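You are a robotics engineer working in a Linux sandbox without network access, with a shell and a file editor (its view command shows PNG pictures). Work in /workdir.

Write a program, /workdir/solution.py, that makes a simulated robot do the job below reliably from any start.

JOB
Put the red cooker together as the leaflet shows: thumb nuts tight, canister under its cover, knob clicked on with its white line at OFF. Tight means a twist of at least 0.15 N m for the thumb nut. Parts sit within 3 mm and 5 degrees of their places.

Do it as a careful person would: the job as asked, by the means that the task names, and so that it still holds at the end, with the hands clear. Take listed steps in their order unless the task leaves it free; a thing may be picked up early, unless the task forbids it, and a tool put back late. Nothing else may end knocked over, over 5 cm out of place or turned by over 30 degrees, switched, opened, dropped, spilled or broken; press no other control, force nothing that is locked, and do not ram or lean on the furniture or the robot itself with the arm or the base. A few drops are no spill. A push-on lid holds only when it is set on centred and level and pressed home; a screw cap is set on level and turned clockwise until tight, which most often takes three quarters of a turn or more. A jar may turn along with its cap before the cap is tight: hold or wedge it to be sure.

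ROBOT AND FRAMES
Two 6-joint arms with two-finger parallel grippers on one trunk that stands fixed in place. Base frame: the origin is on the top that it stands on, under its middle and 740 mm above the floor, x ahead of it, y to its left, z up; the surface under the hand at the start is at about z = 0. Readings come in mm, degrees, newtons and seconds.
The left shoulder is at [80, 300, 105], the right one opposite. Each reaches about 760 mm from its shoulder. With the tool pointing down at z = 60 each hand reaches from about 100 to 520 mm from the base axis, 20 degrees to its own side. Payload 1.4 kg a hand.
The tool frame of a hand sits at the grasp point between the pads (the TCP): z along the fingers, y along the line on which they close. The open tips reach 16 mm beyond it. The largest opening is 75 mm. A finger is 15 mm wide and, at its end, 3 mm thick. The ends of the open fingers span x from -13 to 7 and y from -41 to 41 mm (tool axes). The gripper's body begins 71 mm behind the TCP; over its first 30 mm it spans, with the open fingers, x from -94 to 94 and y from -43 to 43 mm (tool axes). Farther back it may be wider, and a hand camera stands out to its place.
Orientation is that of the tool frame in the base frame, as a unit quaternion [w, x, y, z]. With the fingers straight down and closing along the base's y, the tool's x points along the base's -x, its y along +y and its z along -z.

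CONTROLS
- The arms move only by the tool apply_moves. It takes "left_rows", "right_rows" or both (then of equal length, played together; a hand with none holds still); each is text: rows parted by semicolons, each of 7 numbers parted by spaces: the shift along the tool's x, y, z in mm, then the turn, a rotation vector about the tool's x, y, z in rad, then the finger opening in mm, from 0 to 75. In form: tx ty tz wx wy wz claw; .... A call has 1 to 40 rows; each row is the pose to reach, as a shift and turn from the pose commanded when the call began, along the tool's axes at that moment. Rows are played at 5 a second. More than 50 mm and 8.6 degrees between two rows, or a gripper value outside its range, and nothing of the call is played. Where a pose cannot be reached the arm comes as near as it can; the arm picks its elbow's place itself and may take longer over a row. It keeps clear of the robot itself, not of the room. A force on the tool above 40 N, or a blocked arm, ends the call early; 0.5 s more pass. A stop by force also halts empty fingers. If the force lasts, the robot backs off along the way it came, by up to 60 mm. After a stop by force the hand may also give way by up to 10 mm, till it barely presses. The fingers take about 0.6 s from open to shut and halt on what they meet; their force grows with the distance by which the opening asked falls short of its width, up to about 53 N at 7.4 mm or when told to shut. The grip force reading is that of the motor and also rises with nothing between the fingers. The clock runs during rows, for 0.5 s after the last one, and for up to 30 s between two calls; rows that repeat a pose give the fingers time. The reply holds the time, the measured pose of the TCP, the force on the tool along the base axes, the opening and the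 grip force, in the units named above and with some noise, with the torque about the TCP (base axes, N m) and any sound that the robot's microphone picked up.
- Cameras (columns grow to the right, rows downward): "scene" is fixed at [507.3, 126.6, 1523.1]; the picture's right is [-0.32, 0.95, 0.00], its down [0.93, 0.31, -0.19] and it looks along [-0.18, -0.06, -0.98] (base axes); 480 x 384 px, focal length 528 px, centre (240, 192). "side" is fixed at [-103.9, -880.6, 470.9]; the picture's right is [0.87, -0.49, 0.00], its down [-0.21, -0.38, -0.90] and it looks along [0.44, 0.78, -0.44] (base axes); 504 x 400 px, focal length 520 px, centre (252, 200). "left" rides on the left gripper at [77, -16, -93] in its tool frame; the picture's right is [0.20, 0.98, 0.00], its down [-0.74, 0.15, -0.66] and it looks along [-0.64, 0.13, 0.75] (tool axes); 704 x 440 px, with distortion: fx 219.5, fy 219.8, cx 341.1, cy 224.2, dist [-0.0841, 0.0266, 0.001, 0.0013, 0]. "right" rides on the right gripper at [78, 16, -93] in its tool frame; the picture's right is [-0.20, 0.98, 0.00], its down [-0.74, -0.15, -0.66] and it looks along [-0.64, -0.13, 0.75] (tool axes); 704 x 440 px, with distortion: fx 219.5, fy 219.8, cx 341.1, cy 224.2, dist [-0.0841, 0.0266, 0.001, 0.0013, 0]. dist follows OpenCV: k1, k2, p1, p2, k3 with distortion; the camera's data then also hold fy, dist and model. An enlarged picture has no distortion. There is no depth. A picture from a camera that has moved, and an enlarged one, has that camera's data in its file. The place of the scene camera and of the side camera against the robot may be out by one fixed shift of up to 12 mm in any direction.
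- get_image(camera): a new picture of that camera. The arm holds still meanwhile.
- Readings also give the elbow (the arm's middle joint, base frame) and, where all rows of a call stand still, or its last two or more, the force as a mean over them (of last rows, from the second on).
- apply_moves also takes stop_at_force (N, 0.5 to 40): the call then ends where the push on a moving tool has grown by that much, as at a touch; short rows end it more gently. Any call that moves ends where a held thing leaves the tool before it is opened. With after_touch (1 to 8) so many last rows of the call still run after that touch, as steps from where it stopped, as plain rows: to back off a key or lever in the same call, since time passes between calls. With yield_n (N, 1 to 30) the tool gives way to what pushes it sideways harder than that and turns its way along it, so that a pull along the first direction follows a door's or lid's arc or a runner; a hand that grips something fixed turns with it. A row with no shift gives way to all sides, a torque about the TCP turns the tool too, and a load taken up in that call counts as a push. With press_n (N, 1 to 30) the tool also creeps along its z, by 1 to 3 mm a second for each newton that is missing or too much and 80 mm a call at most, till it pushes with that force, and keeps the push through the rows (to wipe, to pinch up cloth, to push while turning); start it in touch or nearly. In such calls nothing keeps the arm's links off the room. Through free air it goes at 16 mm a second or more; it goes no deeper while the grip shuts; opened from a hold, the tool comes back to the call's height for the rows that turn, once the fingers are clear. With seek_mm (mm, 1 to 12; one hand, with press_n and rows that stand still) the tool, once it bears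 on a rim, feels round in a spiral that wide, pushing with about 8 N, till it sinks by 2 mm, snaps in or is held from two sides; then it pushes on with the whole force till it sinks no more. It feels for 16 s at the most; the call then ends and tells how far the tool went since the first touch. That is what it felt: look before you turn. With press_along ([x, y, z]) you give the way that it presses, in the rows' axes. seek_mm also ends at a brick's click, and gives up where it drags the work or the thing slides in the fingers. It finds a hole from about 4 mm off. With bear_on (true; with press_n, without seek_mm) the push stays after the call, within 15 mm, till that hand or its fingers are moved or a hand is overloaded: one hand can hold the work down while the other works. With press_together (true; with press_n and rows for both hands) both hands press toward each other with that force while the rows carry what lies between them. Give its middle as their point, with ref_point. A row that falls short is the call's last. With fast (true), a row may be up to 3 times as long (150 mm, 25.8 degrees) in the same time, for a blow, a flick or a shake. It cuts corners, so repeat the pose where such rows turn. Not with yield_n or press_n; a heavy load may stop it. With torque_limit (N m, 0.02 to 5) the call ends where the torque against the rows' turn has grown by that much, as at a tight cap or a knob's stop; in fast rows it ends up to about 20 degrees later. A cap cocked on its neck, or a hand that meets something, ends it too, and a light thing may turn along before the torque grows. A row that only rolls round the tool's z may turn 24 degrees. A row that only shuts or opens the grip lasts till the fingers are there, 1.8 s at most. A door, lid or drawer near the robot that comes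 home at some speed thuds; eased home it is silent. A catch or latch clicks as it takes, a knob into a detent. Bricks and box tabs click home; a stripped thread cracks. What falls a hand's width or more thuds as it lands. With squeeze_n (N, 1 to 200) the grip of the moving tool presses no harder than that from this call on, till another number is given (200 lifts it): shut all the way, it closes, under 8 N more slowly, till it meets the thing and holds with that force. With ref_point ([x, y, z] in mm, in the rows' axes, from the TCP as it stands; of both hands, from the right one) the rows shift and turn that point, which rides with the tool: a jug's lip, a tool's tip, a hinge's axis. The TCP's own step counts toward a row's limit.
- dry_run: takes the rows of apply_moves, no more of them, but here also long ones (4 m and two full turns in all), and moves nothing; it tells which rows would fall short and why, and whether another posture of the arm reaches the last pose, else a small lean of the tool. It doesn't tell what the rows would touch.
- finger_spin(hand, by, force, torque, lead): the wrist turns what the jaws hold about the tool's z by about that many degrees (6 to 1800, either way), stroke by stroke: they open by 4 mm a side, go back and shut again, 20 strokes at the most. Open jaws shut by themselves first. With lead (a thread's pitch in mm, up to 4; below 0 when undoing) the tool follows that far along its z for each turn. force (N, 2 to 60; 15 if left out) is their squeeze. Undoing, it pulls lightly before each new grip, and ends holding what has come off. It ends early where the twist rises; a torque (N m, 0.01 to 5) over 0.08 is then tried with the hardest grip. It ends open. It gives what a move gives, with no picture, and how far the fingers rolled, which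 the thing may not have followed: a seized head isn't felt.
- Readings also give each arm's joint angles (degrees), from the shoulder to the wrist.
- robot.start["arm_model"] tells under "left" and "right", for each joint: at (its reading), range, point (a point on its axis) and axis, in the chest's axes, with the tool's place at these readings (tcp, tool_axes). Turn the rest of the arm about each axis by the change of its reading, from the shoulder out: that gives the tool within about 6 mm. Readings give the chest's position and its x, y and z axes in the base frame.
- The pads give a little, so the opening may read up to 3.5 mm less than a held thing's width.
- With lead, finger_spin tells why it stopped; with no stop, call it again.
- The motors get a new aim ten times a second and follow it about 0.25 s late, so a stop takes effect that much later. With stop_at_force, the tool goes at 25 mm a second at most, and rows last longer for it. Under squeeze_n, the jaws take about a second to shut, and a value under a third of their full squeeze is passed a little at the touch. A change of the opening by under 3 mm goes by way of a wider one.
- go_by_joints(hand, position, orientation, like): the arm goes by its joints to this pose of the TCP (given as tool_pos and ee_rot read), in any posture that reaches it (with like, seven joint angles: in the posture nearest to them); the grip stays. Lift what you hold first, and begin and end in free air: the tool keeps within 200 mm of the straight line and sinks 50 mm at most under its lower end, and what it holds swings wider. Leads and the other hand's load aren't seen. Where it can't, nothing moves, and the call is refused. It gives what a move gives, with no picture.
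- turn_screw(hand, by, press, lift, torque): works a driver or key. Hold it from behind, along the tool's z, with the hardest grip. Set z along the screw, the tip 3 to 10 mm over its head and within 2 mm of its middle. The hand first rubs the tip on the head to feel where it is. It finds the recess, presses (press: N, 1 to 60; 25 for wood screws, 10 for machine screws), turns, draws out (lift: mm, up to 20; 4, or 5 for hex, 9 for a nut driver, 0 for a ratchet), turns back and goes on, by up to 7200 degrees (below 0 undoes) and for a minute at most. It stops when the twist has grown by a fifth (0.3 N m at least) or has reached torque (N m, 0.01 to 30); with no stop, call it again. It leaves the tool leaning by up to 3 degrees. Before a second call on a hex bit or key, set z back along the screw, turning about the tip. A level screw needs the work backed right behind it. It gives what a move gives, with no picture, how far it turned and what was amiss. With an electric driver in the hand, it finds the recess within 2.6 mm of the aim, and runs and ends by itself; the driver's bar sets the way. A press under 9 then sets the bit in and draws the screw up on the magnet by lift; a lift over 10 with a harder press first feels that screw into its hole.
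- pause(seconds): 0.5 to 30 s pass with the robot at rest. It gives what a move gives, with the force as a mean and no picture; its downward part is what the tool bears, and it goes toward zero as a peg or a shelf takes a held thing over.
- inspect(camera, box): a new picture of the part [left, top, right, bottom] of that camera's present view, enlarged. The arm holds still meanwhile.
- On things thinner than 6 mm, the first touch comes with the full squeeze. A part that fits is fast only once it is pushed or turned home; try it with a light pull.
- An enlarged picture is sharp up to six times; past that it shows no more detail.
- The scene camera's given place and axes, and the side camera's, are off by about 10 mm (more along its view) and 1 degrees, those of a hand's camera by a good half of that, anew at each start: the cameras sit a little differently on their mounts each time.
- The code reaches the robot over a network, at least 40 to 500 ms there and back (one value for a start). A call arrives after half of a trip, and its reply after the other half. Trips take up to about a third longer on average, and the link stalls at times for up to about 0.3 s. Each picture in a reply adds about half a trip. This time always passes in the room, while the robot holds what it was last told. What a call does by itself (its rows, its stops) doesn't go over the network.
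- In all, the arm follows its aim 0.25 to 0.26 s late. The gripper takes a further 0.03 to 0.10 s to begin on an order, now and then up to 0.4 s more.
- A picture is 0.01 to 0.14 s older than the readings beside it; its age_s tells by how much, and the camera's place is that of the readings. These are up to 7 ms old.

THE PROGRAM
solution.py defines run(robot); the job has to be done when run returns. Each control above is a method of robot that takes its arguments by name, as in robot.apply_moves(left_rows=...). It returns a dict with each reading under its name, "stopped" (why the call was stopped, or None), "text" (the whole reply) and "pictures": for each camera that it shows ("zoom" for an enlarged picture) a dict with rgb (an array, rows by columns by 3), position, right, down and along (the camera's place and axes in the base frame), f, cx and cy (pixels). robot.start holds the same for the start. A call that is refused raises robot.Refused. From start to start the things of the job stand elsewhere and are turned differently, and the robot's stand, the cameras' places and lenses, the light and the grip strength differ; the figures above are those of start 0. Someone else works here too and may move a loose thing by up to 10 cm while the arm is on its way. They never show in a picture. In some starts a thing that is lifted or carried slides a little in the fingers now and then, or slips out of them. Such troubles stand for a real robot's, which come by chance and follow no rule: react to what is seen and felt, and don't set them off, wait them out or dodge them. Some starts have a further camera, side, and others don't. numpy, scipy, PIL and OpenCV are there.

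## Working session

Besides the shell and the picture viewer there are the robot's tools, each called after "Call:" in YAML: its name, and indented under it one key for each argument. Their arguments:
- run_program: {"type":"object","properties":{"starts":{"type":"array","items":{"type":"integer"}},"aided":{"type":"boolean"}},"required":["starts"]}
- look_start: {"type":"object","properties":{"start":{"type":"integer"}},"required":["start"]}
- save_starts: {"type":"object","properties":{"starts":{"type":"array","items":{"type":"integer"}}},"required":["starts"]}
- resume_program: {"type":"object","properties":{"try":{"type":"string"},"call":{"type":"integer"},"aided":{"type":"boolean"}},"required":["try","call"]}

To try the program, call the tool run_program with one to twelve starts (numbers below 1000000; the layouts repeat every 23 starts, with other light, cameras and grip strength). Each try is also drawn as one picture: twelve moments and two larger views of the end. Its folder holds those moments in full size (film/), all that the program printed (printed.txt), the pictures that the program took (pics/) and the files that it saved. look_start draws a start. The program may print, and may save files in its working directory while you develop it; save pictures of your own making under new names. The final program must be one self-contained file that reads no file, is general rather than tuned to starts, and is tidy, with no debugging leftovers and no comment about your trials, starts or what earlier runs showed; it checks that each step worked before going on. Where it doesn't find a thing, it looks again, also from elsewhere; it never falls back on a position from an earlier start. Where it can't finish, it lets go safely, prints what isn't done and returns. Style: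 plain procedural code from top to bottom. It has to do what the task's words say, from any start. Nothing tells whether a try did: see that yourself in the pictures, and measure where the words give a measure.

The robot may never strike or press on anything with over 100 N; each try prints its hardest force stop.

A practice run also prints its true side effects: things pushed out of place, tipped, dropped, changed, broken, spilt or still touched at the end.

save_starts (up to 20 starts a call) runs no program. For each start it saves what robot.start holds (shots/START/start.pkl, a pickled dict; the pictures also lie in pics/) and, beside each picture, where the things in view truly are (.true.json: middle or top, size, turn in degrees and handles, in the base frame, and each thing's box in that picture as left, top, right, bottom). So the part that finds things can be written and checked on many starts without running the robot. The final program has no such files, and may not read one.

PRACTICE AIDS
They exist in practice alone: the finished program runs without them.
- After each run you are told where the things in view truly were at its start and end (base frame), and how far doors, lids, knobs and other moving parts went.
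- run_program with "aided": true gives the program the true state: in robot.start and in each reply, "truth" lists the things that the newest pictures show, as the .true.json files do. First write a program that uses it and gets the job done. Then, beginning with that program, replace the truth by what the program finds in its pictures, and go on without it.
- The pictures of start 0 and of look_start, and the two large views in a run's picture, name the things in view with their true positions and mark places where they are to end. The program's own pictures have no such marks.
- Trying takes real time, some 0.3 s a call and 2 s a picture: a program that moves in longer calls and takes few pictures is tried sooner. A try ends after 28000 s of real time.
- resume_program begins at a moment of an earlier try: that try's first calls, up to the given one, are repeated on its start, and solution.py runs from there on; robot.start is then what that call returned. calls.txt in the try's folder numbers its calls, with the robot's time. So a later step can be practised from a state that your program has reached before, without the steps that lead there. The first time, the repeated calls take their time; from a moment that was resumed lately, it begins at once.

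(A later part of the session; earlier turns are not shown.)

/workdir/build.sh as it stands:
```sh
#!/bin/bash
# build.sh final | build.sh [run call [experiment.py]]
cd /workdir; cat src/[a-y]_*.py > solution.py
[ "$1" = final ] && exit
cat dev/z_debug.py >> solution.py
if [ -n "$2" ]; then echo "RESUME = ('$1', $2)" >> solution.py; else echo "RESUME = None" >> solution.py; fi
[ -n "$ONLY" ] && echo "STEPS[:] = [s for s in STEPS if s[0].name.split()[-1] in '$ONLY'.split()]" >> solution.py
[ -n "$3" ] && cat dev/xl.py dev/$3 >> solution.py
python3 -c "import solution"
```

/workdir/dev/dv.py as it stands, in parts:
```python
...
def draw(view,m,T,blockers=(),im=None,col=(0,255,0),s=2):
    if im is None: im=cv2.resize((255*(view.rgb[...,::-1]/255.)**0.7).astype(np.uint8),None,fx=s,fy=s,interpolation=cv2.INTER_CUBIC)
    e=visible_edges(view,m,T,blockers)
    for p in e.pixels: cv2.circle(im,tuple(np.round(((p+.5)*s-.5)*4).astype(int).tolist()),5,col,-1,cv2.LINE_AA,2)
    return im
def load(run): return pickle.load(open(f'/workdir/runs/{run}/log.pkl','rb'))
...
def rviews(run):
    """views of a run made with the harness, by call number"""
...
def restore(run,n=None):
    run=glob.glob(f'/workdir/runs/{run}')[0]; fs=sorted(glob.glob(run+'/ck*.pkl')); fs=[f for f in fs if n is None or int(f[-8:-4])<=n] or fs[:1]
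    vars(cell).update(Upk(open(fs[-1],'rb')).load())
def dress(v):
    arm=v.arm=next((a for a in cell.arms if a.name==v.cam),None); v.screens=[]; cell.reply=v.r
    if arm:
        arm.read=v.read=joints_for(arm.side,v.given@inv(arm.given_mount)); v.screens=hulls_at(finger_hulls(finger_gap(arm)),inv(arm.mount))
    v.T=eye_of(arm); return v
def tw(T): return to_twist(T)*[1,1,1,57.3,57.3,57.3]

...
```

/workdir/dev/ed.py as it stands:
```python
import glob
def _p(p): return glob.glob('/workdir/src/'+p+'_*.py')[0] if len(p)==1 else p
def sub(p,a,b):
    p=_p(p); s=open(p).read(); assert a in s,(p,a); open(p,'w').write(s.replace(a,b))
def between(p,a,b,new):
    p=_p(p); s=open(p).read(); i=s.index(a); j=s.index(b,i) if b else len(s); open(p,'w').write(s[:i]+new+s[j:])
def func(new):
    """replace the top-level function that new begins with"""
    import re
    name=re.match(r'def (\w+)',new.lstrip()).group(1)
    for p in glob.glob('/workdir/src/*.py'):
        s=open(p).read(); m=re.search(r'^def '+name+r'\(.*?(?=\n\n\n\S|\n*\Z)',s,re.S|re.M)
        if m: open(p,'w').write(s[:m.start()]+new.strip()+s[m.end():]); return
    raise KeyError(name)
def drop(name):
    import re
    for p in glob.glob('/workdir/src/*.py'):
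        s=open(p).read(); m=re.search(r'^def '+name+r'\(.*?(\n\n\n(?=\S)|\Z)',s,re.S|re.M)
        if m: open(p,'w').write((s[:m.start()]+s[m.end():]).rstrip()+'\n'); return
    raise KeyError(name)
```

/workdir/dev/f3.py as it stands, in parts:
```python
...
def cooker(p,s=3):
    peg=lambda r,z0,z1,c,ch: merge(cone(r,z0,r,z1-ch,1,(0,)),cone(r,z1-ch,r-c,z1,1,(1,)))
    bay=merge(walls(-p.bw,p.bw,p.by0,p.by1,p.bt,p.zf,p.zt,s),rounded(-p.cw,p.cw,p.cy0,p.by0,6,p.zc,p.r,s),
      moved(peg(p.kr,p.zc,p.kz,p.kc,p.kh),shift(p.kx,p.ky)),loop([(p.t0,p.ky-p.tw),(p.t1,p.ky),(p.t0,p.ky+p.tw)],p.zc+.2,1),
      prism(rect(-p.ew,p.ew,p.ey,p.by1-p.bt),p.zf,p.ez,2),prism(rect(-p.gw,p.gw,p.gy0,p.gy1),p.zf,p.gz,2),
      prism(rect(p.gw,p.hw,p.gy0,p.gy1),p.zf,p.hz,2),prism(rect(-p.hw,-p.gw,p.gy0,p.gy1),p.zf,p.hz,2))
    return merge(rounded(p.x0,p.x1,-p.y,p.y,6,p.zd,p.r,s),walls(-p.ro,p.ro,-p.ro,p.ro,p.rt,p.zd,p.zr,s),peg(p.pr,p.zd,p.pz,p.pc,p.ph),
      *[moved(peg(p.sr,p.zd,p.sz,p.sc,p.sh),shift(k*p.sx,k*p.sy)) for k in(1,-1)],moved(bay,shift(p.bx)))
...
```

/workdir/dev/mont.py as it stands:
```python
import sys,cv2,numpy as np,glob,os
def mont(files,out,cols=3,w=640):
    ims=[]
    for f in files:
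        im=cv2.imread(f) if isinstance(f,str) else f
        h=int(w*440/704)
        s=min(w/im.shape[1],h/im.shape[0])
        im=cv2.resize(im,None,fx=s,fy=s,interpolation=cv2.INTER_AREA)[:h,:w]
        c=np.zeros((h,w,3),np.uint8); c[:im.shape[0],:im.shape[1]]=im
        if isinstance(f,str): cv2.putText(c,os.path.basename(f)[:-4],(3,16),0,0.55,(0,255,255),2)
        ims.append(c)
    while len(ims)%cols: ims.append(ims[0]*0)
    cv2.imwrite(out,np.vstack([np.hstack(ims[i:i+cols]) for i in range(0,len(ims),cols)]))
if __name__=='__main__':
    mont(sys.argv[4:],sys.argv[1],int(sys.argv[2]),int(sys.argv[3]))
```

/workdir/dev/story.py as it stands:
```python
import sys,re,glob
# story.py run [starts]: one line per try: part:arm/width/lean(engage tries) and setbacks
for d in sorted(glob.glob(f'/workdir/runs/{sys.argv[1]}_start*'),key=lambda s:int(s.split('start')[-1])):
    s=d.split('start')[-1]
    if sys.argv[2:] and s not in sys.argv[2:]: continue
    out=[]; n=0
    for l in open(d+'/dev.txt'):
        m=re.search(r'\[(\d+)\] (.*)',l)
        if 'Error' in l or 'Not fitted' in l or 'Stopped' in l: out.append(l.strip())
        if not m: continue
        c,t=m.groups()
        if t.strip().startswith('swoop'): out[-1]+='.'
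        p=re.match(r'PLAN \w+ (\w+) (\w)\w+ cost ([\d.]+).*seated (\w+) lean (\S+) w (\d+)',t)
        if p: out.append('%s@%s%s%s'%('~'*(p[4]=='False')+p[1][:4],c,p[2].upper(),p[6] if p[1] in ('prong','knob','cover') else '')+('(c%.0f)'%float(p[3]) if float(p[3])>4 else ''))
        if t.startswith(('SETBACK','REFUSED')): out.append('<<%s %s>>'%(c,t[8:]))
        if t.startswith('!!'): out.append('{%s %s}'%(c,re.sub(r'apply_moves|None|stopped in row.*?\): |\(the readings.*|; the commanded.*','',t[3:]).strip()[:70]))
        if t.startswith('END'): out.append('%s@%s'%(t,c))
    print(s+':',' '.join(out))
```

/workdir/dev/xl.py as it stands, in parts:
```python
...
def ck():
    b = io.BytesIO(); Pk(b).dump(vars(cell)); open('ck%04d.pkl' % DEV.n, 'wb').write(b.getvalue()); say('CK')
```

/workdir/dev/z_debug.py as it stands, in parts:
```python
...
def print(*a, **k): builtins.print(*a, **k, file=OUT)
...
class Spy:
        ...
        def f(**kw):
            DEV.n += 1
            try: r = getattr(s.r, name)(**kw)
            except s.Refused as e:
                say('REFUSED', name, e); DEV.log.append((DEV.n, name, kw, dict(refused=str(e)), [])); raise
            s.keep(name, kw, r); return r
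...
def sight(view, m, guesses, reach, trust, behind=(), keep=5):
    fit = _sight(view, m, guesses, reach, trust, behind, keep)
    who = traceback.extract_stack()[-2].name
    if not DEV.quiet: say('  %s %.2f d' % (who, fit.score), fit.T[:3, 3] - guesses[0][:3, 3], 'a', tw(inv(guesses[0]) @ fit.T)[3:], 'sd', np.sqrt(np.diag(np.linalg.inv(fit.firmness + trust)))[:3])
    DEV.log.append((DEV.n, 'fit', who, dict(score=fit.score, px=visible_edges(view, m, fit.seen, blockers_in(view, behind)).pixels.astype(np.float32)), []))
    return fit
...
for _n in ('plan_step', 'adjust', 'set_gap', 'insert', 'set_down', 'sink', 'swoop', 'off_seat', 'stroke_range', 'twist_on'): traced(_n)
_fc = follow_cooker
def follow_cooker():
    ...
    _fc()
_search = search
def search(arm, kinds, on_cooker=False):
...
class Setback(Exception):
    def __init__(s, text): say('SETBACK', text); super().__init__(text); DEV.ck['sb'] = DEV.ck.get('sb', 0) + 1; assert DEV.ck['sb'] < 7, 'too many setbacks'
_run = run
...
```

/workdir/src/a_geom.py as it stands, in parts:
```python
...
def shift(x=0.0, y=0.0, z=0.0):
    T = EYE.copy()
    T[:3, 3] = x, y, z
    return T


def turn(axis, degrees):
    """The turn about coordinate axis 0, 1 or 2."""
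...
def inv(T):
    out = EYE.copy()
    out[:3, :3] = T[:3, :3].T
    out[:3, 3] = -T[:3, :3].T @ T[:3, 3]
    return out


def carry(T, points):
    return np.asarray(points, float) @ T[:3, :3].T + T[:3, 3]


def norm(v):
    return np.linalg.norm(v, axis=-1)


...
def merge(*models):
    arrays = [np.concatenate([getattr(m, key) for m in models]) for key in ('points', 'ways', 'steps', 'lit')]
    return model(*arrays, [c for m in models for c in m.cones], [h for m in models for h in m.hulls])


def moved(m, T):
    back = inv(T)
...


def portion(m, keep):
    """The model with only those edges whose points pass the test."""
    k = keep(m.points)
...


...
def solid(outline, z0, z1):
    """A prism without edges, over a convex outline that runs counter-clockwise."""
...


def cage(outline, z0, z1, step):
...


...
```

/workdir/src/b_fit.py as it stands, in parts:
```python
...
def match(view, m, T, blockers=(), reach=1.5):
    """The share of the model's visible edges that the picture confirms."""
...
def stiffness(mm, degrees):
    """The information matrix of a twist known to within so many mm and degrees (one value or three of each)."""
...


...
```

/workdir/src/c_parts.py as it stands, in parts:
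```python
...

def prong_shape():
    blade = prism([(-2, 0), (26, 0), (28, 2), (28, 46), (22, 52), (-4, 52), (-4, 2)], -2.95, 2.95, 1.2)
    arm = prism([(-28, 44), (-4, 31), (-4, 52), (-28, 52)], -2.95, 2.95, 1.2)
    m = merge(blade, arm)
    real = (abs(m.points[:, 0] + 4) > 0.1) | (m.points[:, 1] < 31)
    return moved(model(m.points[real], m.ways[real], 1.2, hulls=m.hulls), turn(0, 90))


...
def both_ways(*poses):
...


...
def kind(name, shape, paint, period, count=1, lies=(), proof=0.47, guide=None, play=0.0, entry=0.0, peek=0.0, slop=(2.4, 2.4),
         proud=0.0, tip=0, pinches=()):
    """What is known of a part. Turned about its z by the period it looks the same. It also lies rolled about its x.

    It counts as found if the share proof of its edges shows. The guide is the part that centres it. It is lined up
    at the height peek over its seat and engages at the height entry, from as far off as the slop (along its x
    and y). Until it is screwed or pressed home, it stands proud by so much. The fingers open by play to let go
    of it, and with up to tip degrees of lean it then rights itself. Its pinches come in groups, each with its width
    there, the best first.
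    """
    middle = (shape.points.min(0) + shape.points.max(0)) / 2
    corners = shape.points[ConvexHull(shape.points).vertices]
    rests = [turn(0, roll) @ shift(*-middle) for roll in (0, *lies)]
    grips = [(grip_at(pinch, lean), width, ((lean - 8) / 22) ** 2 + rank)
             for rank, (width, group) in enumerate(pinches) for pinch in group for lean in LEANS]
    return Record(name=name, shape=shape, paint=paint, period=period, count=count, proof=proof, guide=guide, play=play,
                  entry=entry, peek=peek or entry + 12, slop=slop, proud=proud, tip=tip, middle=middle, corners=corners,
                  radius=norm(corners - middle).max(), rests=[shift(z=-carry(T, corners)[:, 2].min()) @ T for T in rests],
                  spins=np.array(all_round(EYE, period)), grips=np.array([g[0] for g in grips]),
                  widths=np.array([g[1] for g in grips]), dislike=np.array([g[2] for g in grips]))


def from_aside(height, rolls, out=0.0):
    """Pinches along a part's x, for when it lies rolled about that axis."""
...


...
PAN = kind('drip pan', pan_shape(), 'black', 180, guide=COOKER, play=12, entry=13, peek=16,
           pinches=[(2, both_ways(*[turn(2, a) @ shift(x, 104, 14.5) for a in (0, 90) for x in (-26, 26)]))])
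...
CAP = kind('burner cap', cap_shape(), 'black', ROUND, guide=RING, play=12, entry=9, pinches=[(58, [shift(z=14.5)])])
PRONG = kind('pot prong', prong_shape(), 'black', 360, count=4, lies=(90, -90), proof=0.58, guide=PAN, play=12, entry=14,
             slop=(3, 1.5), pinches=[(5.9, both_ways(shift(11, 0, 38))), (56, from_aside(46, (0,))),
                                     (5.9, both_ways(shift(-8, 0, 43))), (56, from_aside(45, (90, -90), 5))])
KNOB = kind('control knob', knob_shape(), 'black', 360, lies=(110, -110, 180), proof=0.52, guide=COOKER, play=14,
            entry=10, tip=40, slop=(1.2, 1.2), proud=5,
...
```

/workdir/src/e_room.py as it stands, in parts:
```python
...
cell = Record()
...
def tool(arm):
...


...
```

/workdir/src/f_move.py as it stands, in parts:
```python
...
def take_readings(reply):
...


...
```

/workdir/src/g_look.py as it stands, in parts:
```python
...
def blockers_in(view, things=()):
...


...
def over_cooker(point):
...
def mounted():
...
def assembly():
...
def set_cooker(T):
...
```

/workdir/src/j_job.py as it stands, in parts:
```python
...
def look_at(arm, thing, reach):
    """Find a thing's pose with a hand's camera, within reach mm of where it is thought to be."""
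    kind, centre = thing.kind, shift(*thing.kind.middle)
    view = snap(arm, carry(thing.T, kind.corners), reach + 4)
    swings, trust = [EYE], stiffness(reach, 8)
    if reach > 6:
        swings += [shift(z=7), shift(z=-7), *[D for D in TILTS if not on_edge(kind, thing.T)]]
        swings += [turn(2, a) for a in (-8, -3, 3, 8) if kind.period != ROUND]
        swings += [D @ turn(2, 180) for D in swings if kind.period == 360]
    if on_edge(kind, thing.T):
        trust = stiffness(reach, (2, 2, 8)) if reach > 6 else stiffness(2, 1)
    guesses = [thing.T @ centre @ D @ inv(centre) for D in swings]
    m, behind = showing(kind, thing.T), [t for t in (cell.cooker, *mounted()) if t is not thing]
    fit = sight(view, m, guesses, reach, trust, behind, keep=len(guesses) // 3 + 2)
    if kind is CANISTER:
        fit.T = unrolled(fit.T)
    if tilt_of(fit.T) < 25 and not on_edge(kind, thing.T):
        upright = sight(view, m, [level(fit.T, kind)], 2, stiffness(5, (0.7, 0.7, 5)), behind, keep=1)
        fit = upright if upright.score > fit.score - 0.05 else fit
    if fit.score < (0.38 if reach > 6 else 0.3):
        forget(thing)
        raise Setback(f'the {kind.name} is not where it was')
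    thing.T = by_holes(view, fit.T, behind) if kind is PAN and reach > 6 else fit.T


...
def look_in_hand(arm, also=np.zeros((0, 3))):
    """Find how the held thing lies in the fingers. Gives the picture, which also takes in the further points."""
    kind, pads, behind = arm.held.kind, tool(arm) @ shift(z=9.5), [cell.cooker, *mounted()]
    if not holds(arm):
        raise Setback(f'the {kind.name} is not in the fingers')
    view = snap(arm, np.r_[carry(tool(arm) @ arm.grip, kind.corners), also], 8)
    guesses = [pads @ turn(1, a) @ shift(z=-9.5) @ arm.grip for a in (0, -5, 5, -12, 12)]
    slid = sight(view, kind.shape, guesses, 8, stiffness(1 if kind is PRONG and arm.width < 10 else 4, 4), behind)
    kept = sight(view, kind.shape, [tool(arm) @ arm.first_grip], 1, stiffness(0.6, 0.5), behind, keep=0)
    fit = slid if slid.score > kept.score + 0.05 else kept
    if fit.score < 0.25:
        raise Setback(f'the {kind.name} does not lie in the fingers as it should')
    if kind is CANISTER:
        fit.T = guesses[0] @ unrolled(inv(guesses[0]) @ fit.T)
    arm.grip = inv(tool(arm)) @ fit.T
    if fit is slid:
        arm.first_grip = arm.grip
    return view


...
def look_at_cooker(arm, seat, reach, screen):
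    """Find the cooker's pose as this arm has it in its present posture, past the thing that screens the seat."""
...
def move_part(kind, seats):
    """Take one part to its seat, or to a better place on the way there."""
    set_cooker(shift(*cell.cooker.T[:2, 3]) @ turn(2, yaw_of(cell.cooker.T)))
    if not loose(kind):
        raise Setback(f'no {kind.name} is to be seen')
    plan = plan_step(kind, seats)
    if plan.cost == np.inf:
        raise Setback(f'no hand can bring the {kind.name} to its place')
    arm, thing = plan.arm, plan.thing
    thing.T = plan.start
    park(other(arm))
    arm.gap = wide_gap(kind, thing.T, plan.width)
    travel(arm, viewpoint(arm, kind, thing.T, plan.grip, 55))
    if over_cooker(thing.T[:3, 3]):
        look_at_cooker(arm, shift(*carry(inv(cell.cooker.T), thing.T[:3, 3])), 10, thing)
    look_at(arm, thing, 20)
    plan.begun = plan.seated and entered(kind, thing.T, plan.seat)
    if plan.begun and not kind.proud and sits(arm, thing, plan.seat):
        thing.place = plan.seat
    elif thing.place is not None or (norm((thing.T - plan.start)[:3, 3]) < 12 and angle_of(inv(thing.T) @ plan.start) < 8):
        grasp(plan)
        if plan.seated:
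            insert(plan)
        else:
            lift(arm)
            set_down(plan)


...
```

```bash
cd /workdir/dev && cat > e1.py <<'E'
from ed import *
func('''
def prong_shape():
    outline = np.array([(-3.7, 2.1), (-1.9, 0.3), (25.9, 0.3), (27.7, 2.1), (27.7, 45.9), (21.9, 51.7), (-27.7, 51.7),
                        (-27.7, 44.2), (-3.7, 31.2)])
    pieces = [solid([*piece, (-3.7, 51.7)], -2.95, 2.95) for piece in (outline[:6], outline[6:])]
    return moved(merge(cage(outline, -2.95, 2.95, 1.2), *pieces), turn(0, 90))
''')
sub('c','((lean - 8) / 22) ** 2 + rank)','((lean - 8) / 22) ** 2 + rank ** 1.5)')
between('c',"PRONG = kind(","KNOB = kind(",'''PRONG = kind('pot prong', prong_shape(), 'black', 360, count=4, lies=(90, -90), proof=0.58, guide=PAN, play=7, entry=14,
             slop=(3, 1.5), pinches=[(56, from_aside(42, (0,))), (56, from_aside(46, (0,))),
                                     (5.9, both_ways(shift(11, 0, 38), shift(-8, 0, 43))), (56, from_aside(45, (90, -90), 5))])
''')
sub('j','''    kind, centre = thing.kind, shift(*thing.kind.middle)
    view =''','''    kind, centre = thing.kind, shift(*thing.kind.middle)
    if thing.place is not None or (reach > 6 and over_cooker(thing.T[:3, 3])):
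        look_at_cooker(arm, shift(*carry(inv(cell.cooker.T), thing.T[:3, 3])), min(reach, 10), thing)
    if thing.place is not None:
        return
    view =''')
sub('j','''    if over_cooker(thing.T[:3, 3]):
        look_at_cooker(arm, shift(*carry(inv(cell.cooker.T), thing.T[:3, 3])), 10, thing)
    look_at(arm, thing, 20)''','''    look_at(arm, thing, 20)''')
sub('j','''    guesses = [pads @ turn(1, a) @ shift(z=-9.5) @ arm.grip for a in (0, -5, 5, -12, 12)]
    slid = sight(view, kind.shape, guesses, 8, stiffness(1 if kind is PRONG and arm.width < 10 else 4, 4), behind)
    kept = sight(view, kind.shape, [tool(arm) @ arm.first_grip], 1, stiffness(0.6, 0.5), behind, keep=0)
    fit = slid if slid.score > kept.score + 0.05 else kept
    if fit.score < 0.25:''','''    guesses = [shift(z=-drop) @ pads @ turn(1, a) @ shift(z=-9.5) @ arm.grip
               for drop in (0, 6, 12, 18) for a in (0, -5, 5, -12, 12, -20, 20)]
    slid = sight(view, kind.shape, guesses, 8, stiffness(1.5 if kind is PRONG and arm.width < 10 else 4, 4), behind, keep=7)
    kept = sight(view, kind.shape, [tool(arm) @ arm.first_grip], 1, stiffness(0.6, 0.5), behind, keep=0)
    fit = slid if slid.score > kept.score + np.clip(norm((slid.T - kept.T)[:3, 3]) / 80, 0.05, 0.12) else kept
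    if fit.score < (0.15 if kind.paint == 'black' else 0.25):''')
E
PYTHONPATH=. python3 e1.py; cat ih.py | head -40
```

```text
# ih.py run name: true centre of the held thing in the read tool frame through each hold (only changes > 2.5 mm)
from dv import *
for f in sorted(glob.glob(f'/workdir/runs/{sys.argv[1]}/log.pkl')):
    L=pickle.load(open(f,'rb')); tag=f.split('/')[-2][9:]; cur={}
    for e in L:
        r=e[3]
        if e[1]=='fit' or 'left_tool_pos' not in r or not r.get('truth'): continue
        for h in 'left','right':
            T=toolpose(r,h); ts=[t for t in r['truth'] if sys.argv[2] in t['name'] and norm(t['centre']-T[:3,3])<(130 if 'pan' in t['name'] else 55)]
            if r[h+'_grasp_force']>30 and ts and r[h+'_finger_gap']>1.5:
                t=min(ts,key=lambda t:norm(t['centre']-T[:3,3])); p=carry(inv(T),t['centre'])
                c=cur.setdefault(h,[None,'%s %s gap %.0f:'%(tag,h[0],r[h+'_finger_gap']),r['time_s']])
                if c[0] is None or norm(p-c[0])>3.5: c[0]=p; c[1]+=' [%d +%.0fs] %s t%d'%(e[0],r['time_s']-c[2],p.round().astype(int).tolist(),t['tilt'])
            elif h in cur: print(cur.pop(h)[1][:260],'| end',e[0])
```

```bash
cd /workdir/dev && python3 ih.py 022_start2 prong | cut -c1-200; cat > p2.py <<'E'
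from dv import *
run='022_start2'; L,V=rviews(run); restore(run,249)
u=dress(V[251]); f=sight(u,portion(assembly(),in_pan),[cell.cooker.T],8,stiffness(5,1)); set_cooker(f.T)
arm=cell.arms[0]; th=min([t for t in mounted() if t.kind is PRONG],key=lambda t:t.T[0,3])
r=[e[3] for e in L if e[0]==264 and e[1]!='fit'][0]; take_readings(r)
arm.held=th; th.place=None; arm.grip=arm.first_grip=inv(tool(arm))@th.T; arm.width=5.9
ims=[]
for n in 266,269,274:
    v=dress(V[n]); snap=lambda *a: v; g=arm.grip
    look_in_hand(arm); print(n,tw(inv(g)@arm.grip),match(v,PRONG.shape,inv(v.T)@tool(arm)@arm.grip,blockers_in(v)))
    ims.append(draw(v,PRONG.shape,inv(v.T)@tool(arm)@arm.grip,blockers_in(v)))
mont(ims,'/workdir/tmp/a.png',3,560)
E
python3 p2.py
```

```text
2 r gap 55: [177 +0s] [9, 4, 27] t0 | end 198
2 r gap 55: [212 +0s] [8, 4, 27] t0 [215 +10s] [15, 2, 25] t3 | end 233
2 l gap 6: [264 +0s] [-4, -13, 20] t0 [265 +2s] [2, -13, 39] t1 [267 +7s] [-12, -2, 41] t6 [272 +12s] [-9, -2, 39] t0 [277 +19s] [-6, -3, 41] t4 [278 +24s] [-2, -3, 37] t4 | end 286
2 r gap 55: [305 +0s] [10, 2, 27] t0 | end 338
2 r gap 5: [355 +0s] [-9, -3, 20] t1 [358 +7s] [-5, 2, 19] t2 | end 385
2 l gap 55: [405 +0s] [3, -3, 26] t0 [408 +7s] [7, -11, 25] t1 | end 431Traceback (most recent call last):
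  File "/workdir/dev/p2.py", line 10, in <module>
    look_in_hand(arm); print(n,tw(inv(g)@arm.grip),match(v,PRONG.shape,inv(v.T)@tool(arm)@arm.grip,blockers_in(v)))
    ~~~~~~~~~~~~^^^^^
  File "/workdir/src/j_job.py", line 61, in look_in_hand
    view = snap(arm, np.r_[carry(tool(arm) @ arm.grip, kind.corners), also], 8)
  File "/workdir/src/g_look.py", line 41, in snap
    return picture_of(arm, np.r_[middle - half, middle + half])
  File "/workdir/src/g_look.py", line 17, in picture_of
    reply = cell.robot.inspect(camera=arm.name if arm else 'scene', box=[int(v) for v in box])
            ^^^^^^^^^^^^^^^^^^
AttributeError: 'NoneType' object has no attribute 'inspect'
```

View /workdir/tmp/a.png

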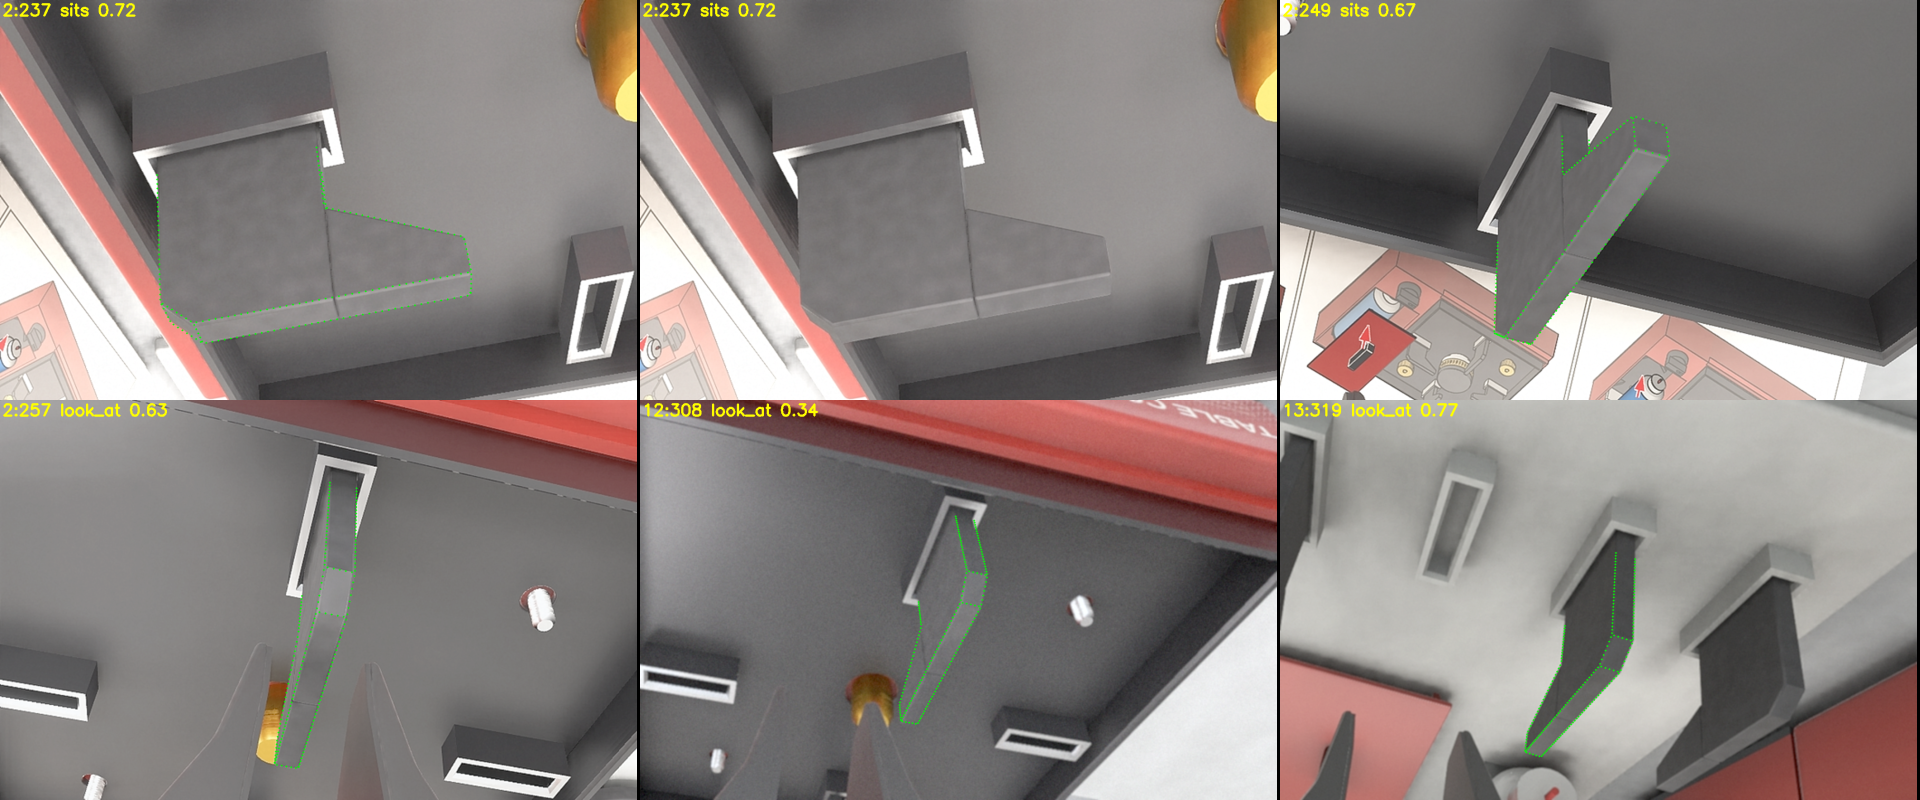

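```bash
cd /workdir/dev && sed -i 's/snap=lambda \*a: v/look_in_hand.__globals__["snap"]=lambda *a: v/' p2.py && python3 p2.py && python3 - <<'E'
import pickle
L=pickle.load(open('/workdir/runs/022_start2/log.pkl','rb'))
for e in L:
    if 262<=e[0]<=267 and 'left_tool_pos' in e[3]:
        r=e[3]; print(e[0],r['time_s'],r['left_tool_pos'],r['left_force'],r['left_finger_gap'],[ (t['centre'],t['tilt']) for t in r.get('truth',[]) if 'prong' in t['name'] and abs(t['centre'][1]-r['left_tool_pos'][1])<60 and abs(t['centre'][0]-r['left_tool_pos'][0])<60])
E
```

```text
266 [  7.72  -2.18 -19.5   -1.21 -10.57  -0.12] 0.5285675251968822
269 [-4.17 -0.1   0.24 -0.33 10.45 -0.06] 0.7194892695652003
274 [ 5.34  2.   -4.96  2.76 -9.73 -0.36] 0.7511339192743046
262 435.3 [269.3, 77.8, 110.6] [-0.3, -0.5, 1.8] 17.8 [([276.0, 66.0, 89.0], 0)]
263 436.3 [269.3, 77.9, 108.6] [1.2, -0.6, 2.2] 17.8 [([276.0, 66.0, 89.0], 0)]
264 438.0 [269.2, 77.9, 108.4] [2.1, -2.4, 4.1] 5.6 [([276.0, 66.0, 89.0], 0)]
265 440.5 [272.0, 78.6, 148.5] [-3.6, 3.5, -4.2] 4.8 [([275.0, 67.0, 109.0], 1)]
267 445.3 [344.7, 152.9, 153.5] [-0.6, 0.1, 1.1] 4.8 [([341.0, 132.0, 116.0], 6)]
```

```bash
cd /workdir/dev && python3 - <<'E'
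from ed import *
between('z_debug.py','_fc = follow_cooker','_search = search','')
sub('z_debug.py',"DEV.ck['sb'] < 7","DEV.ck['sb'] < 12")
E
cd /workdir && ./build.sh && cd dev && (timeout 500 python3 sim.py 1 14 2 7 > ../tmp/s1.txt 2>&1 & timeout 500 python3 sim.py 1 5 9 19 > ../tmp/s2.txt 2>&1; wait; cut -c1-420 ../tmp/s1.txt ../tmp/s2.txt)
```

```text
14 31s pan:L1/10 nut:R0/15 s135 nut:R0/20 s120 base:L0/10 ring:L2/0 cap:L0/10 pron:R1/15 pron:L3/5 pron:R1/15 pron:R5/30 pron:R1/15 knob:R1/5 cani:R1/10 cove:R0/5
2 70s pan:L1/0 nut:R0/15 s135 ~nut:R11/-55 nut:L0/5 s150 base:L0/5 ring:L0/5 cap:L0/5 pron:R1/15 pron:R1/15 pron:L3/5 pron:R4/30 pron:R1/15 knob:R0/5 cani:R1/10 cove:R0/10
7 66s pan:L1/5 ~nut:R3/0 nut:L0/5 s150 ~nut:R3/0 nut:L0/5 s150 base:L0/5 ring:L0/10 cap:L5/-25 pron:L2/-5 pron:L1/5 pron:L1/15 pron:L3/5 ~knob:R3/5 knob:L0/10 cani:L2/15 cove:R3/35
5 36s pan:L1/15 nut:R0/10 s150 nut:R1/20 s120 base:L0/10 ring:L0/10 cap:L0/5 pron:R1/20 pron:R1/5 pron:R1/20 pron:R1/10 ~knob:R3/5 knob:R1/20 ~cani:R3/10 cani:L1/10 cove:R5/35
9 31s pan:L1/5 nut:R0/20 s150 ~nut:R8/40 nut:R0/10 s150 base:L0/15 ring:R0/10 cap:R0/10 pron:R1/10 pron:R1/10 pron:R2/25 pron:R1/20 knob:R1/0 cani:R1/10 cove:R0/5
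19 45s pan:L1/0 ~nut:R2/5 nut:L0/15 s150 ~nut:R2/5 nut:L0/10 s150 base:L0/0 ring:L0/5 cap:L2/-15 pron:L1/15 pron:L3/30 pron:L3/15 pron:L1/25 pron:L3/5 knob:R2/10 cani:R3/15 cove:R1/25
```

Call:
run_program:
  starts: [23,25,28,30,32,37]
  aided: true

```text
start 23: the program ran to its end; ended at 4035 s after 2104 calls; force stops 0; side effects: none; picture: runs/023_start23/film.png
truly, at the start (base frame, mm): red cooker middle [385.0, 38.0, 42.0], turned -92.0 degrees; drip pan middle [420.0, 350.0, 19.0], turned -87.0 degrees; burner base middle [298.0, 531.0, 13.0], turned -132.0 degrees; flame ring middle [177.0, 445.0, 12.0], turned 180.0 degrees; burner cap middle [154.0, 210.0, 8.0], turned 160.0 degrees; pot prong middle [272.0, -187.0, 34.0], turned 180.0 degrees; pot prong middle [272.0, -234.0, 34.0], turned 180.0 degrees; pot prong middle [272.0, -281.0, 34.0], turned 180.0 degrees; pot prong middle [272.0, -328.0, 34.0], turned 180.0 degrees; blue gas canister middle [440.0, -199.0, 37.0], turned -90.0 degrees; canister cover middle [440.0, -302.0, 21.0], turned -90.0 degrees; thumb nut middle [231.0, -501.0, 9.0], turned 105.0 degrees; thumb nut middle [349.0, -496.0, 9.0], turned -52.0 degrees; control knob middle [209.0, -395.0, 21.0], turned 8.0 degrees; slotted draining board middle [375.0, -287.0, 13.0], turned -90.0 degrees; grey draining board middle [368.0, 349.0, 4.0], turned -89.0 degrees
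truly, at the end (base frame, mm): red cooker middle [383.0, 37.0, 42.0], turned -92.0 degrees; drip pan middle [384.0, 85.0, 71.0], turned 87.0 degrees; burner base middle [385.0, 84.0, 76.0], turned 142.0 degrees; flame ring middle [386.0, 84.0, 88.0], turned -3.0 degrees; burner cap middle [386.0, 85.0, 97.0], turned -130.0 degrees; pot prong middle [454.0, 83.0, 80.0], turned -6.0 degrees; pot prong middle [330.0, 111.0, 74.0], turned 178.0 degrees; pot prong middle [381.0, 19.0, 89.0], turned -92.0 degrees; pot prong middle [388.0, 151.0, 89.0], turned 88.0 degrees; blue gas canister middle [440.0, -199.0, 37.0], turned -90.0 degrees; canister cover middle [440.0, -302.0, 21.0], turned -90.0 degrees; thumb nut middle [326.0, 149.0, 72.0], turned -154.0 degrees; thumb nut middle [444.0, 20.0, 72.0], turned 11.0 degrees; control knob middle [209.0, -395.0, 21.0], turned 8.0 degrees; grey draining board middle [369.0, 349.0, 4.0], turned -89.0 degrees; cooker leaflet middle [650.0, 33.0, 133.0], turned -90.0 degrees

start 25: the program ran to its end; ended at 2248 s after 1310 calls; force stops 0; side effects: none; picture: runs/023_start25/film.png
truly, at the start (base frame, mm): red cooker middle [343.0, 21.0, 42.0], turned -89.0 degrees; drip pan middle [391.0, 436.0, 19.0], turned -96.0 degrees; burner base middle [90.0, 478.0, 13.0], turned 94.0 degrees; flame ring middle [120.0, 132.0, 7.0], turned -85.0 degrees; burner cap middle [435.0, 254.0, 16.0], turned -172.0 degrees; pot prong middle [222.0, -187.0, 34.0], turned 180.0 degrees; pot prong middle [222.0, -234.0, 34.0], turned 180.0 degrees; pot prong middle [222.0, -281.0, 34.0], turned 180.0 degrees; pot prong middle [222.0, -328.0, 34.0], turned 180.0 degrees; blue gas canister middle [390.0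, -199.0, 37.0], turned -90.0 degrees; canister cover middle [481.0, -313.0, 21.0], turned 77.0 degrees; thumb nut middle [323.0, -344.0, 17.0], turned 87.0 degrees; thumb nut middle [515.0, -429.0, 13.0], turned -121.0 degrees; control knob middle [331.0, -478.0, 13.0], turned -127.0 degrees; slotted draining board middle [325.0, -287.0, 13.0], turned -90.0 degrees; grey draining board middle [325.0, 353.0, 4.0], turned -90.0 degrees
truly, at the end (base frame, mm): red cooker middle [341.0, 22.0, 42.0], turned -89.0 degrees; drip pan middle [341.0, 69.0, 71.0], turned 91.0 degrees; burner base middle [341.0, 69.0, 76.0], turned 44.0 degrees; flame ring middle [341.0, 69.0, 88.0], turned -3.0 degrees; burner cap middle [342.0, 69.0, 97.0], turned 115.0 degrees; pot prong middle [281.0, 93.0, 77.0], turned -179.0 degrees; pot prong middle [278.0, 92.0, 85.0], turned 173.0 degrees; pot prong middle [222.0, -328.0, 34.0], turned -180.0 degrees; blue gas canister middle [390.0, -199.0, 37.0], turned -90.0 degrees; canister cover middle [481.0, -313.0, 21.0], turned 77.0 degrees; thumb nut middle [403.0, 9.0, 72.0], turned 142.0 degrees; thumb nut middle [276.0, 130.0, 72.0], turned -108.0 degrees; control knob middle [331.0, -478.0, 13.0], turned -127.0 degrees; grey draining board middle [325.0, 353.0, 4.0], turned -90.0 degrees; cooker leaflet middle [600.0, 33.0, 133.0], turned -90.0 degrees

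start 28: the program ran to its end; ended at 1295 s after 613 calls; force stops 0; side effects: none; picture: runs/023_start28/film.png
truly, at the start (base frame, mm): red cooker middle [359.0, 21.0, 42.0], turned 7.0 degrees; drip pan middle [450.0, 447.0, 19.0], turned -4.0 degrees; burner base middle [271.0, 490.0, 19.0], turned -165.0 degrees; flame ring middle [466.0, 262.0, 15.0], turned -51.0 degrees; burner cap middle [227.0, 394.0, 16.0], turned 178.0 degrees; pot prong middle [262.0, -172.0, 34.0], turned 178.0 degrees; pot prong middle [260.0, -219.0, 34.0], turned 178.0 degrees; pot prong middle [258.0, -266.0, 34.0], turned 178.0 degrees; pot prong middle [256.0, -313.0, 34.0], turned 178.0 degrees; blue gas canister middle [429.0, -191.0, 37.0], turned -92.0 degrees; canister cover middle [425.0, -294.0, 21.0], turned -92.0 degrees; thumb nut middle [348.0, -485.0, 9.0], turned -57.0 degrees; thumb nut middle [531.0, -463.0, 9.0], turned -67.0 degrees; control knob middle [253.0, -442.0, 13.0], turned 109.0 degrees; slotted draining board middle [361.0, -276.0, 13.0], turned -92.0 degrees; grey draining board middle [375.0, 353.0, 4.0], turned -90.0 degrees
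truly, at the end (base frame, mm): red cooker middle [357.0, 21.0, 42.0], turned 7.0 degrees; drip pan middle [311.0, 15.0, 71.0], turned 7.0 degrees; burner base middle [311.0, 16.0, 76.0], turned 52.0 degrees; flame ring middle [311.0, 16.0, 88.0], turned -87.0 degrees; burner cap middle [177.0, 387.0, 8.0], turned 94.0 degrees; pot prong middle [262.0, -172.0, 34.0], turned 178.0 degrees; pot prong middle [260.0, -219.0, 34.0], turned 178.0 degrees; pot prong middle [258.0, -266.0, 34.0], turned 178.0 degrees; pot prong middle [256.0, -313.0, 34.0], turned 178.0 degrees; blue gas canister middle [429.0, -191.0, 37.0], turned -92.0 degrees; canister cover middle [425.0, -294.0, 21.0], turned -92.0 degrees; thumb nut middle [256.0, -53.0, 72.0], turned 12.0 degrees; thumb nut middle [364.0, 84.0, 72.0], turned 4.0 degrees; control knob middle [253.0, -442.0, 13.0], turned 109.0 degrees; grey draining board middle [375.0, 353.0, 4.0], turned -90.0 degrees; slotted draining board middle [361.0, -276.0, 13.0], turned -92.0 degrees

start 30: the program ran to its end; ended at 2526 s after 1291 calls; force stops 0; side effects: none; picture: runs/023_start30/film.png
truly, at the start (base frame, mm): red cooker middle [397.0, 226.0, 42.0], turned -92.0 degrees; drip pan middle [442.0, 627.0, 19.0], turned 6.0 degrees; burner base middle [124.0, 684.0, 13.0], turned 83.0 degrees; flame ring middle [73.0, 547.0, 7.0], turned -121.0 degrees; burner cap middle [178.0, 295.0, 8.0], turned 165.0 degrees; pot prong middle [250.0, 14.0, 34.0], turned 178.0 degrees; pot prong middle [248.0, -33.0, 34.0], turned 178.0 degrees; pot prong middle [247.0, -80.0, 34.0], turned 178.0 degrees; pot prong middle [246.0, -127.0, 34.0], turned 178.0 degrees; blue gas canister middle [417.0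, -3.0, 37.0], turned -92.0 degrees; canister cover middle [456.0, -104.0, 21.0], turned 84.0 degrees; thumb nut middle [405.0, -197.0, 17.0], turned 42.0 degrees; thumb nut middle [431.0, -311.0, 9.0], turned -66.0 degrees; control knob middle [234.0, -229.0, 18.0], turned 65.0 degrees; cooker leaflet middle [643.0, 256.0, 133.0], turned -90.0 degrees; slotted draining board middle [350.0, -89.0, 13.0], turned -92.0 degrees
truly, at the end (base frame, mm): red cooker middle [397.0, 226.0, 42.0], turned -92.0 degrees; drip pan middle [399.0, 272.0, 71.0], turned -92.0 degrees; burner base middle [399.0, 273.0, 76.0], turned 6.0 degrees; flame ring middle [398.0, 274.0, 88.0], turned 155.0 degrees; burner cap middle [398.0, 274.0, 97.0], turned -12.0 degrees; pot prong middle [466.0, 270.0, 89.0], turned -2.0 degrees; pot prong middle [401.0, 338.0, 89.0], turned 88.0 degrees; pot prong middle [426.0, 204.0, 73.0], turned -112.0 degrees; pot prong middle [436.0, 206.0, 77.0], turned -131.0 degrees; blue gas canister middle [417.0, -3.0, 37.0], turned -92.0 degrees; canister cover middle [456.0, -104.0, 21.0], turned 84.0 degrees; thumb nut middle [338.0, 337.0, 72.0], turned 103.0 degrees; thumb nut middle [458.0, 209.0, 72.0], turned -64.0 degrees; control knob middle [234.0, -229.0, 18.0], turned 65.0 degrees; grey draining board middle [354.0, 543.0, 4.0], turned -89.0 degrees; slotted draining board middle [350.0, -89.0, 13.0], turned -92.0 degrees

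start 32: the program ran to its end; ended at 683 s after 252 calls; force stops 0; side effects: none; picture: runs/023_start32/film.png
truly, at the start (base frame, mm): red cooker middle [364.0, -77.0, 42.0], turned -88.0 degrees; drip pan middle [450.0, 286.0, 19.0], turned -97.0 degrees; burner base middle [217.0, 333.0, 21.0], turned -174.0 degrees; flame ring middle [197.0, 164.0, 14.0], turned -1.0 degrees; burner cap middle [132.0, -31.0, 8.0], turned -17.0 degrees; pot prong middle [272.0, -287.0, 34.0], turned 180.0 degrees; pot prong middle [272.0, -334.0, 34.0], turned 180.0 degrees; pot prong middle [272.0, -381.0, 34.0], turned 180.0 degrees; pot prong middle [272.0, -428.0, 34.0], turned 180.0 degrees; blue gas canister middle [440.0, -299.0, 37.0], turned -90.0 degrees; canister cover middle [440.0, -402.0, 21.0], turned -90.0 degrees; thumb nut middle [513.0, -561.0, 9.0], turned 138.0 degrees; thumb nut middle [691.0, -371.0, 9.0], turned 84.0 degrees; control knob middle [318.0, -523.0, 20.0], turned -109.0 degrees; grey draining board middle [368.0, 247.0, 4.0], turned -87.0 degrees; slotted draining board middle [375.0, -387.0, 13.0], turned -90.0 degrees
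truly, at the end (base frame, mm): red cooker middle [364.0, -78.0, 42.0], turned -88.0 degrees; drip pan middle [364.0, -32.0, 71.0], turned -88.0 degrees; burner base middle [217.0, 333.0, 21.0], turned -174.0 degrees; flame ring middle [197.0, 164.0, 14.0], turned -1.0 degrees; burner cap middle [132.0, -31.0, 8.0], turned -17.0 degrees; pot prong middle [272.0, -287.0, 34.0], turned 180.0 degrees; pot prong middle [272.0, -334.0, 34.0], turned 180.0 degrees; pot prong middle [272.0, -381.0, 34.0], turned 180.0 degrees; pot prong middle [272.0, -428.0, 34.0], turned 180.0 degrees; blue gas canister middle [440.0, -299.0, 37.0], turned -90.0 degrees; canister cover middle [440.0, -402.0, 21.0], turned -90.0 degrees; thumb nut middle [427.0, -90.0, 72.0], turned -171.0 degrees; thumb nut middle [691.0, -371.0, 9.0], turned 84.0 degrees; control knob middle [318.0, -523.0, 20.0], turned -109.0 degrees; grey draining board middle [368.0, 247.0, 4.0], turned -87.0 degrees; slotted draining board middle [375.0, -387.0, 13.0], turned -90.0 degrees

start 37: the program ran to its end; ended at 1210 s after 547 calls; force stops 0; side effects: none; picture: runs/023_start37/film.png
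truly, at the start (base frame, mm): red cooker middle [360.0, 27.0, 42.0], turned -91.0 degrees; drip pan middle [413.0, 469.0, 19.0], turned 93.0 degrees; burner base middle [209.0, 449.0, 21.0], turned 110.0 degrees; flame ring middle [33.0, 166.0, 7.0], turned -14.0 degrees; burner cap middle [249.0, 300.0, 16.0], turned 81.0 degrees; pot prong middle [262.0, -188.0, 34.0], turned 178.0 degrees; pot prong middle [260.0, -235.0, 34.0], turned 178.0 degrees; pot prong middle [258.0, -282.0, 34.0], turned 178.0 degrees; pot prong middle [257.0, -328.0, 34.0], turned 178.0 degrees; blue gas canister middle [429.0, -206.0, 37.0], turned -92.0 degrees; canister cover middle [425.0, -309.0, 21.0], turned -92.0 degrees; thumb nut middle [409.0, -491.0, 9.0], turned 41.0 degrees; thumb nut middle [460.0, -495.0, 9.0], turned -170.0 degrees; control knob middle [273.0, -508.0, 13.0], turned -52.0 degrees; slotted draining board middle [361.0, -291.0, 13.0], turned -92.0 degrees; grey draining board middle [375.0, 353.0, 4.0], turned -90.0 degrees
truly, at the end (base frame, mm): red cooker middle [360.0, 27.0, 42.0], turned -90.0 degrees; drip pan middle [359.0, 75.0, 71.0], turned -90.0 degrees; burner base middle [360.0, 74.0, 76.0], turned 20.0 degrees; flame ring middle [33.0, 166.0, 7.0], turned -14.0 degrees; burner cap middle [249.0, 300.0, 16.0], turned 81.0 degrees; pot prong middle [262.0, -188.0, 34.0], turned 178.0 degrees; pot prong middle [260.0, -235.0, 34.0], turned 178.0 degrees; pot prong middle [258.0, -282.0, 34.0], turned 178.0 degrees; pot prong middle [257.0, -328.0, 34.0], turned 178.0 degrees; blue gas canister middle [429.0, -206.0, 37.0], turned -92.0 degrees; canister cover middle [425.0, -309.0, 21.0], turned -92.0 degrees; thumb nut middle [422.0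, 11.0, 72.0], turned 123.0 degrees; thumb nut middle [299.0, 136.0, 72.0], turned -70.0 degrees; control knob middle [273.0, -508.0, 13.0], turned -52.0 degrees; grey draining board middle [375.0, 353.0, 4.0], turned -90.0 degrees; slotted draining board middle [361.0, -291.0, 13.0], turned -92.0 degrees
```

```bash
cd /workdir && python3 dev/story.py 023 | cut -c1-1500
```

```text
23: pan@114L <<117 the drip pan is not where it was>> pan@127L. nut@164R nut@167R. nut@294R nut@296R. base@443L. ring@478L ring@480L. cap@512L. pron@546R56.. <<595 the pot prong does not sit in its place>> pron@602L56 <<605 the pot prong is not where it was>> pron@650R56.. pron@740L5. pron@819R56(c4).............. <<1012 the pot prong does not go into its place>> pron@1067R5(c5).............. <<1263 the pot prong does not go into its place>> pron@1318R5(c6).............. <<1529 the pot prong does not go into its place>> pron@1586L56.............. <<1787 the pot prong does not go into its place>> pron@1810L56. pron@1845L56(c14). <<1878 the pot prong does not sit in its place>> pron@1885L5 <<1888 the pot prong is not where it was>> pron@1933R56. <<2010 no hand can bring the pot prong to its place>> <<2056 no hand can bring the pot prong to its place>> <<2104 no hand can bring the pot prong to its place>> AssertionError: too many setbacks END t=4891 cpu=1132@2104
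25: pan@88L. nut@124R. ~nut@216R(c13) ~nut@247R(c9) nut@273L nut@276L {289 the held thing left the tool} <<289 the left arm was held up>> nut@298L nut@300L..... base@443L. ring@475L. cap@504L.. pron@548R56. <<587 the pot prong does not sit in its place>> pron@594L56 <<597 the pot prong is not where it was>> pron@607R56. pron@642R5.............. <<848 the pot prong does not go into its place>> pron@865R56.............. <<1114 the pot prong does not sit in its place>> pron@1121L5 <<1124 the pot prong is not where it was>> pron@1143L56.. <<1200 the pot prong does not sit in its place>> pron@1207L5 <<1210 the pot prong is not where it was>> pron@1243R56 <<1247 the pot prong is not where it was>> pron@1257L56 <<1260 the pot prong is not where it was>> pron@1278R5(c6) pron@1281R56(c5) <<1283 the pot prong is not where it was>> pron@1303L5 pron@1306R56 <<1310 the pot prong is not where it was>> AssertionError: too many setbacks END t=2926 cpu=590@1310
28: pan@126L. nut@169R. nut@277R.. base@446L base@449L. ring@484L. cap@515L... <<566 the pose is out of reach>> <<570 the burner cap does not lie in the fingers as it should>> <<574 the burner cap does not lie in the fingers as it should>> <<578 the burner cap does not lie in the fingers as it should>> <<582 the burner cap does not lie in the fingers as it should>> <<586 the burner cap does not lie in the fingers as it should>> <<590 the burner cap does not lie in the fingers as it should>> <<594 the burner cap does not lie in the fingers as it should>> <<598 the burner cap does not lie in the fingers as it should>> <<602 the burner cap does not lie in the fingers as it should>> {605 the held thing left the tool} <<605 the left arm was held up>> Not fitted: burner cap, pot prong, control knob, gas canister, canister cover. END t=1567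 cpu=240@613
30: pan@77L. nut@117L.. ~nut@255R ~nut@258R nut@284L.... base@416L. ring@449L. cap@478L(c8). pron@509L56. <<543 the pot prong does not sit in its place>> pron@550L56 <<553 the pot prong is not where it was>> pron@598L56. pron@653L56(c5) pron@656L56 <<659 the pot prong is not where it was>> pron@681L5. pron@717L5. pron@753L56(c5) pron@756L56(c4) pron@759L56(c4) pron@762L56(c6) pron@765L5(c5) pron@768L56(c5) pron@771L56(c5) pron@774L5. pron@809L56(c5)......... <<966 the pot prong does not sit in its place>> pron@973L5(c4) pron@976L5 <<993 the fingers missed the pot prong>> pron@1000L5(c5) pron@1003L5(c5) <<1006 the pot prong is not where it was>> <<1051 no hand can bring the pot prong to its place>> <<1099 no hand can bring the pot prong to its place>> <<1147 no hand can bring the pot prong to its place>> <<1195 no hand can bring the pot prong to its place>> <<1243 no hand can bring the pot prong to its place>> <<1291 no hand can bring the pot prong to its place>> AssertionError: too many setbacks END t=3179 cpu=850@1291
32: pan@79L. nut@111R. <<205 no hand can bring the thumb nut to its place>> <<212 no hand can bring the thumb nut to its place>> <<216 no hand can bring the thumb nut to its place>> <<220 no hand can bring the thumb nut to its place>> <<224 no hand can bring the thumb nut to its place>> <<228 no hand can bring the thumb nut to its place>> <<232 no hand can bring the thumb nut to its place>> <<236 no hand can bring the thumb nut to its place>> <<240 no hand can bring the thumb nut to its place>> <<244 no hand can bring the thumb nut to its place>> <<248 no hand can bring the thumb nut to its place>> <<252 no hand can bring the thumb nut to its place>> AssertionError: too many setbacks END t=989 cpu=266@252
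37: pan@115L. nut@149R. nut@244R.. base@372L. ring@407L {410 left hand out of reach, approached as far as the arm can: row 2 (row 2} <<410 the left arm was held up>> ring@421L {424 left hand out of reach, approached as far as the arm can: row 2 (row 2} <<424 the left arm was held up>> ring@435L(c5) {438 left hand out of reach, approached as far as the arm can: row 1 (row 1} <<438 the left arm was held up>> ring@449L(c4) {452 left hand out of reach, approached as far as the arm can: row 1 (row 1} <<452 the left arm was held up>> ~ring@463R(c6) {466 right hand out of reach, approached as far as the arm can: row 3 (row } <<466 the right arm was held up>> {469 right hand out of reach, approached as far as the arm can: row 5 (row } ring@474R(c4) {475 right hand out of reach, approached as far as the arm can: row 30 (row} <<475 the right arm was held up>> {476 pause  the left upper arm leant on something, up to 10 N} {477 the left upper arm leant on something, up to 9 N} {478 the left upper arm leant on something, up to 9 N} ring@483L(c5) {486 left hand out of reach, approached as far as the arm can: row 1 (row 1} <<486 the left arm was held up>> ring@497L(c7) {500 left hand out of reach, approached as far as the arm can: row 1 (row 1} <<500 the left arm was held up>> ring@511L(c8) {514 left hand out of reach, approached as far as the arm can: row 2 (row 2} <<514 the left arm was held up>> ~ring@525R(c8) {528 right hand out of reach, approached as far as the arm can: row 3 (row } <
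```

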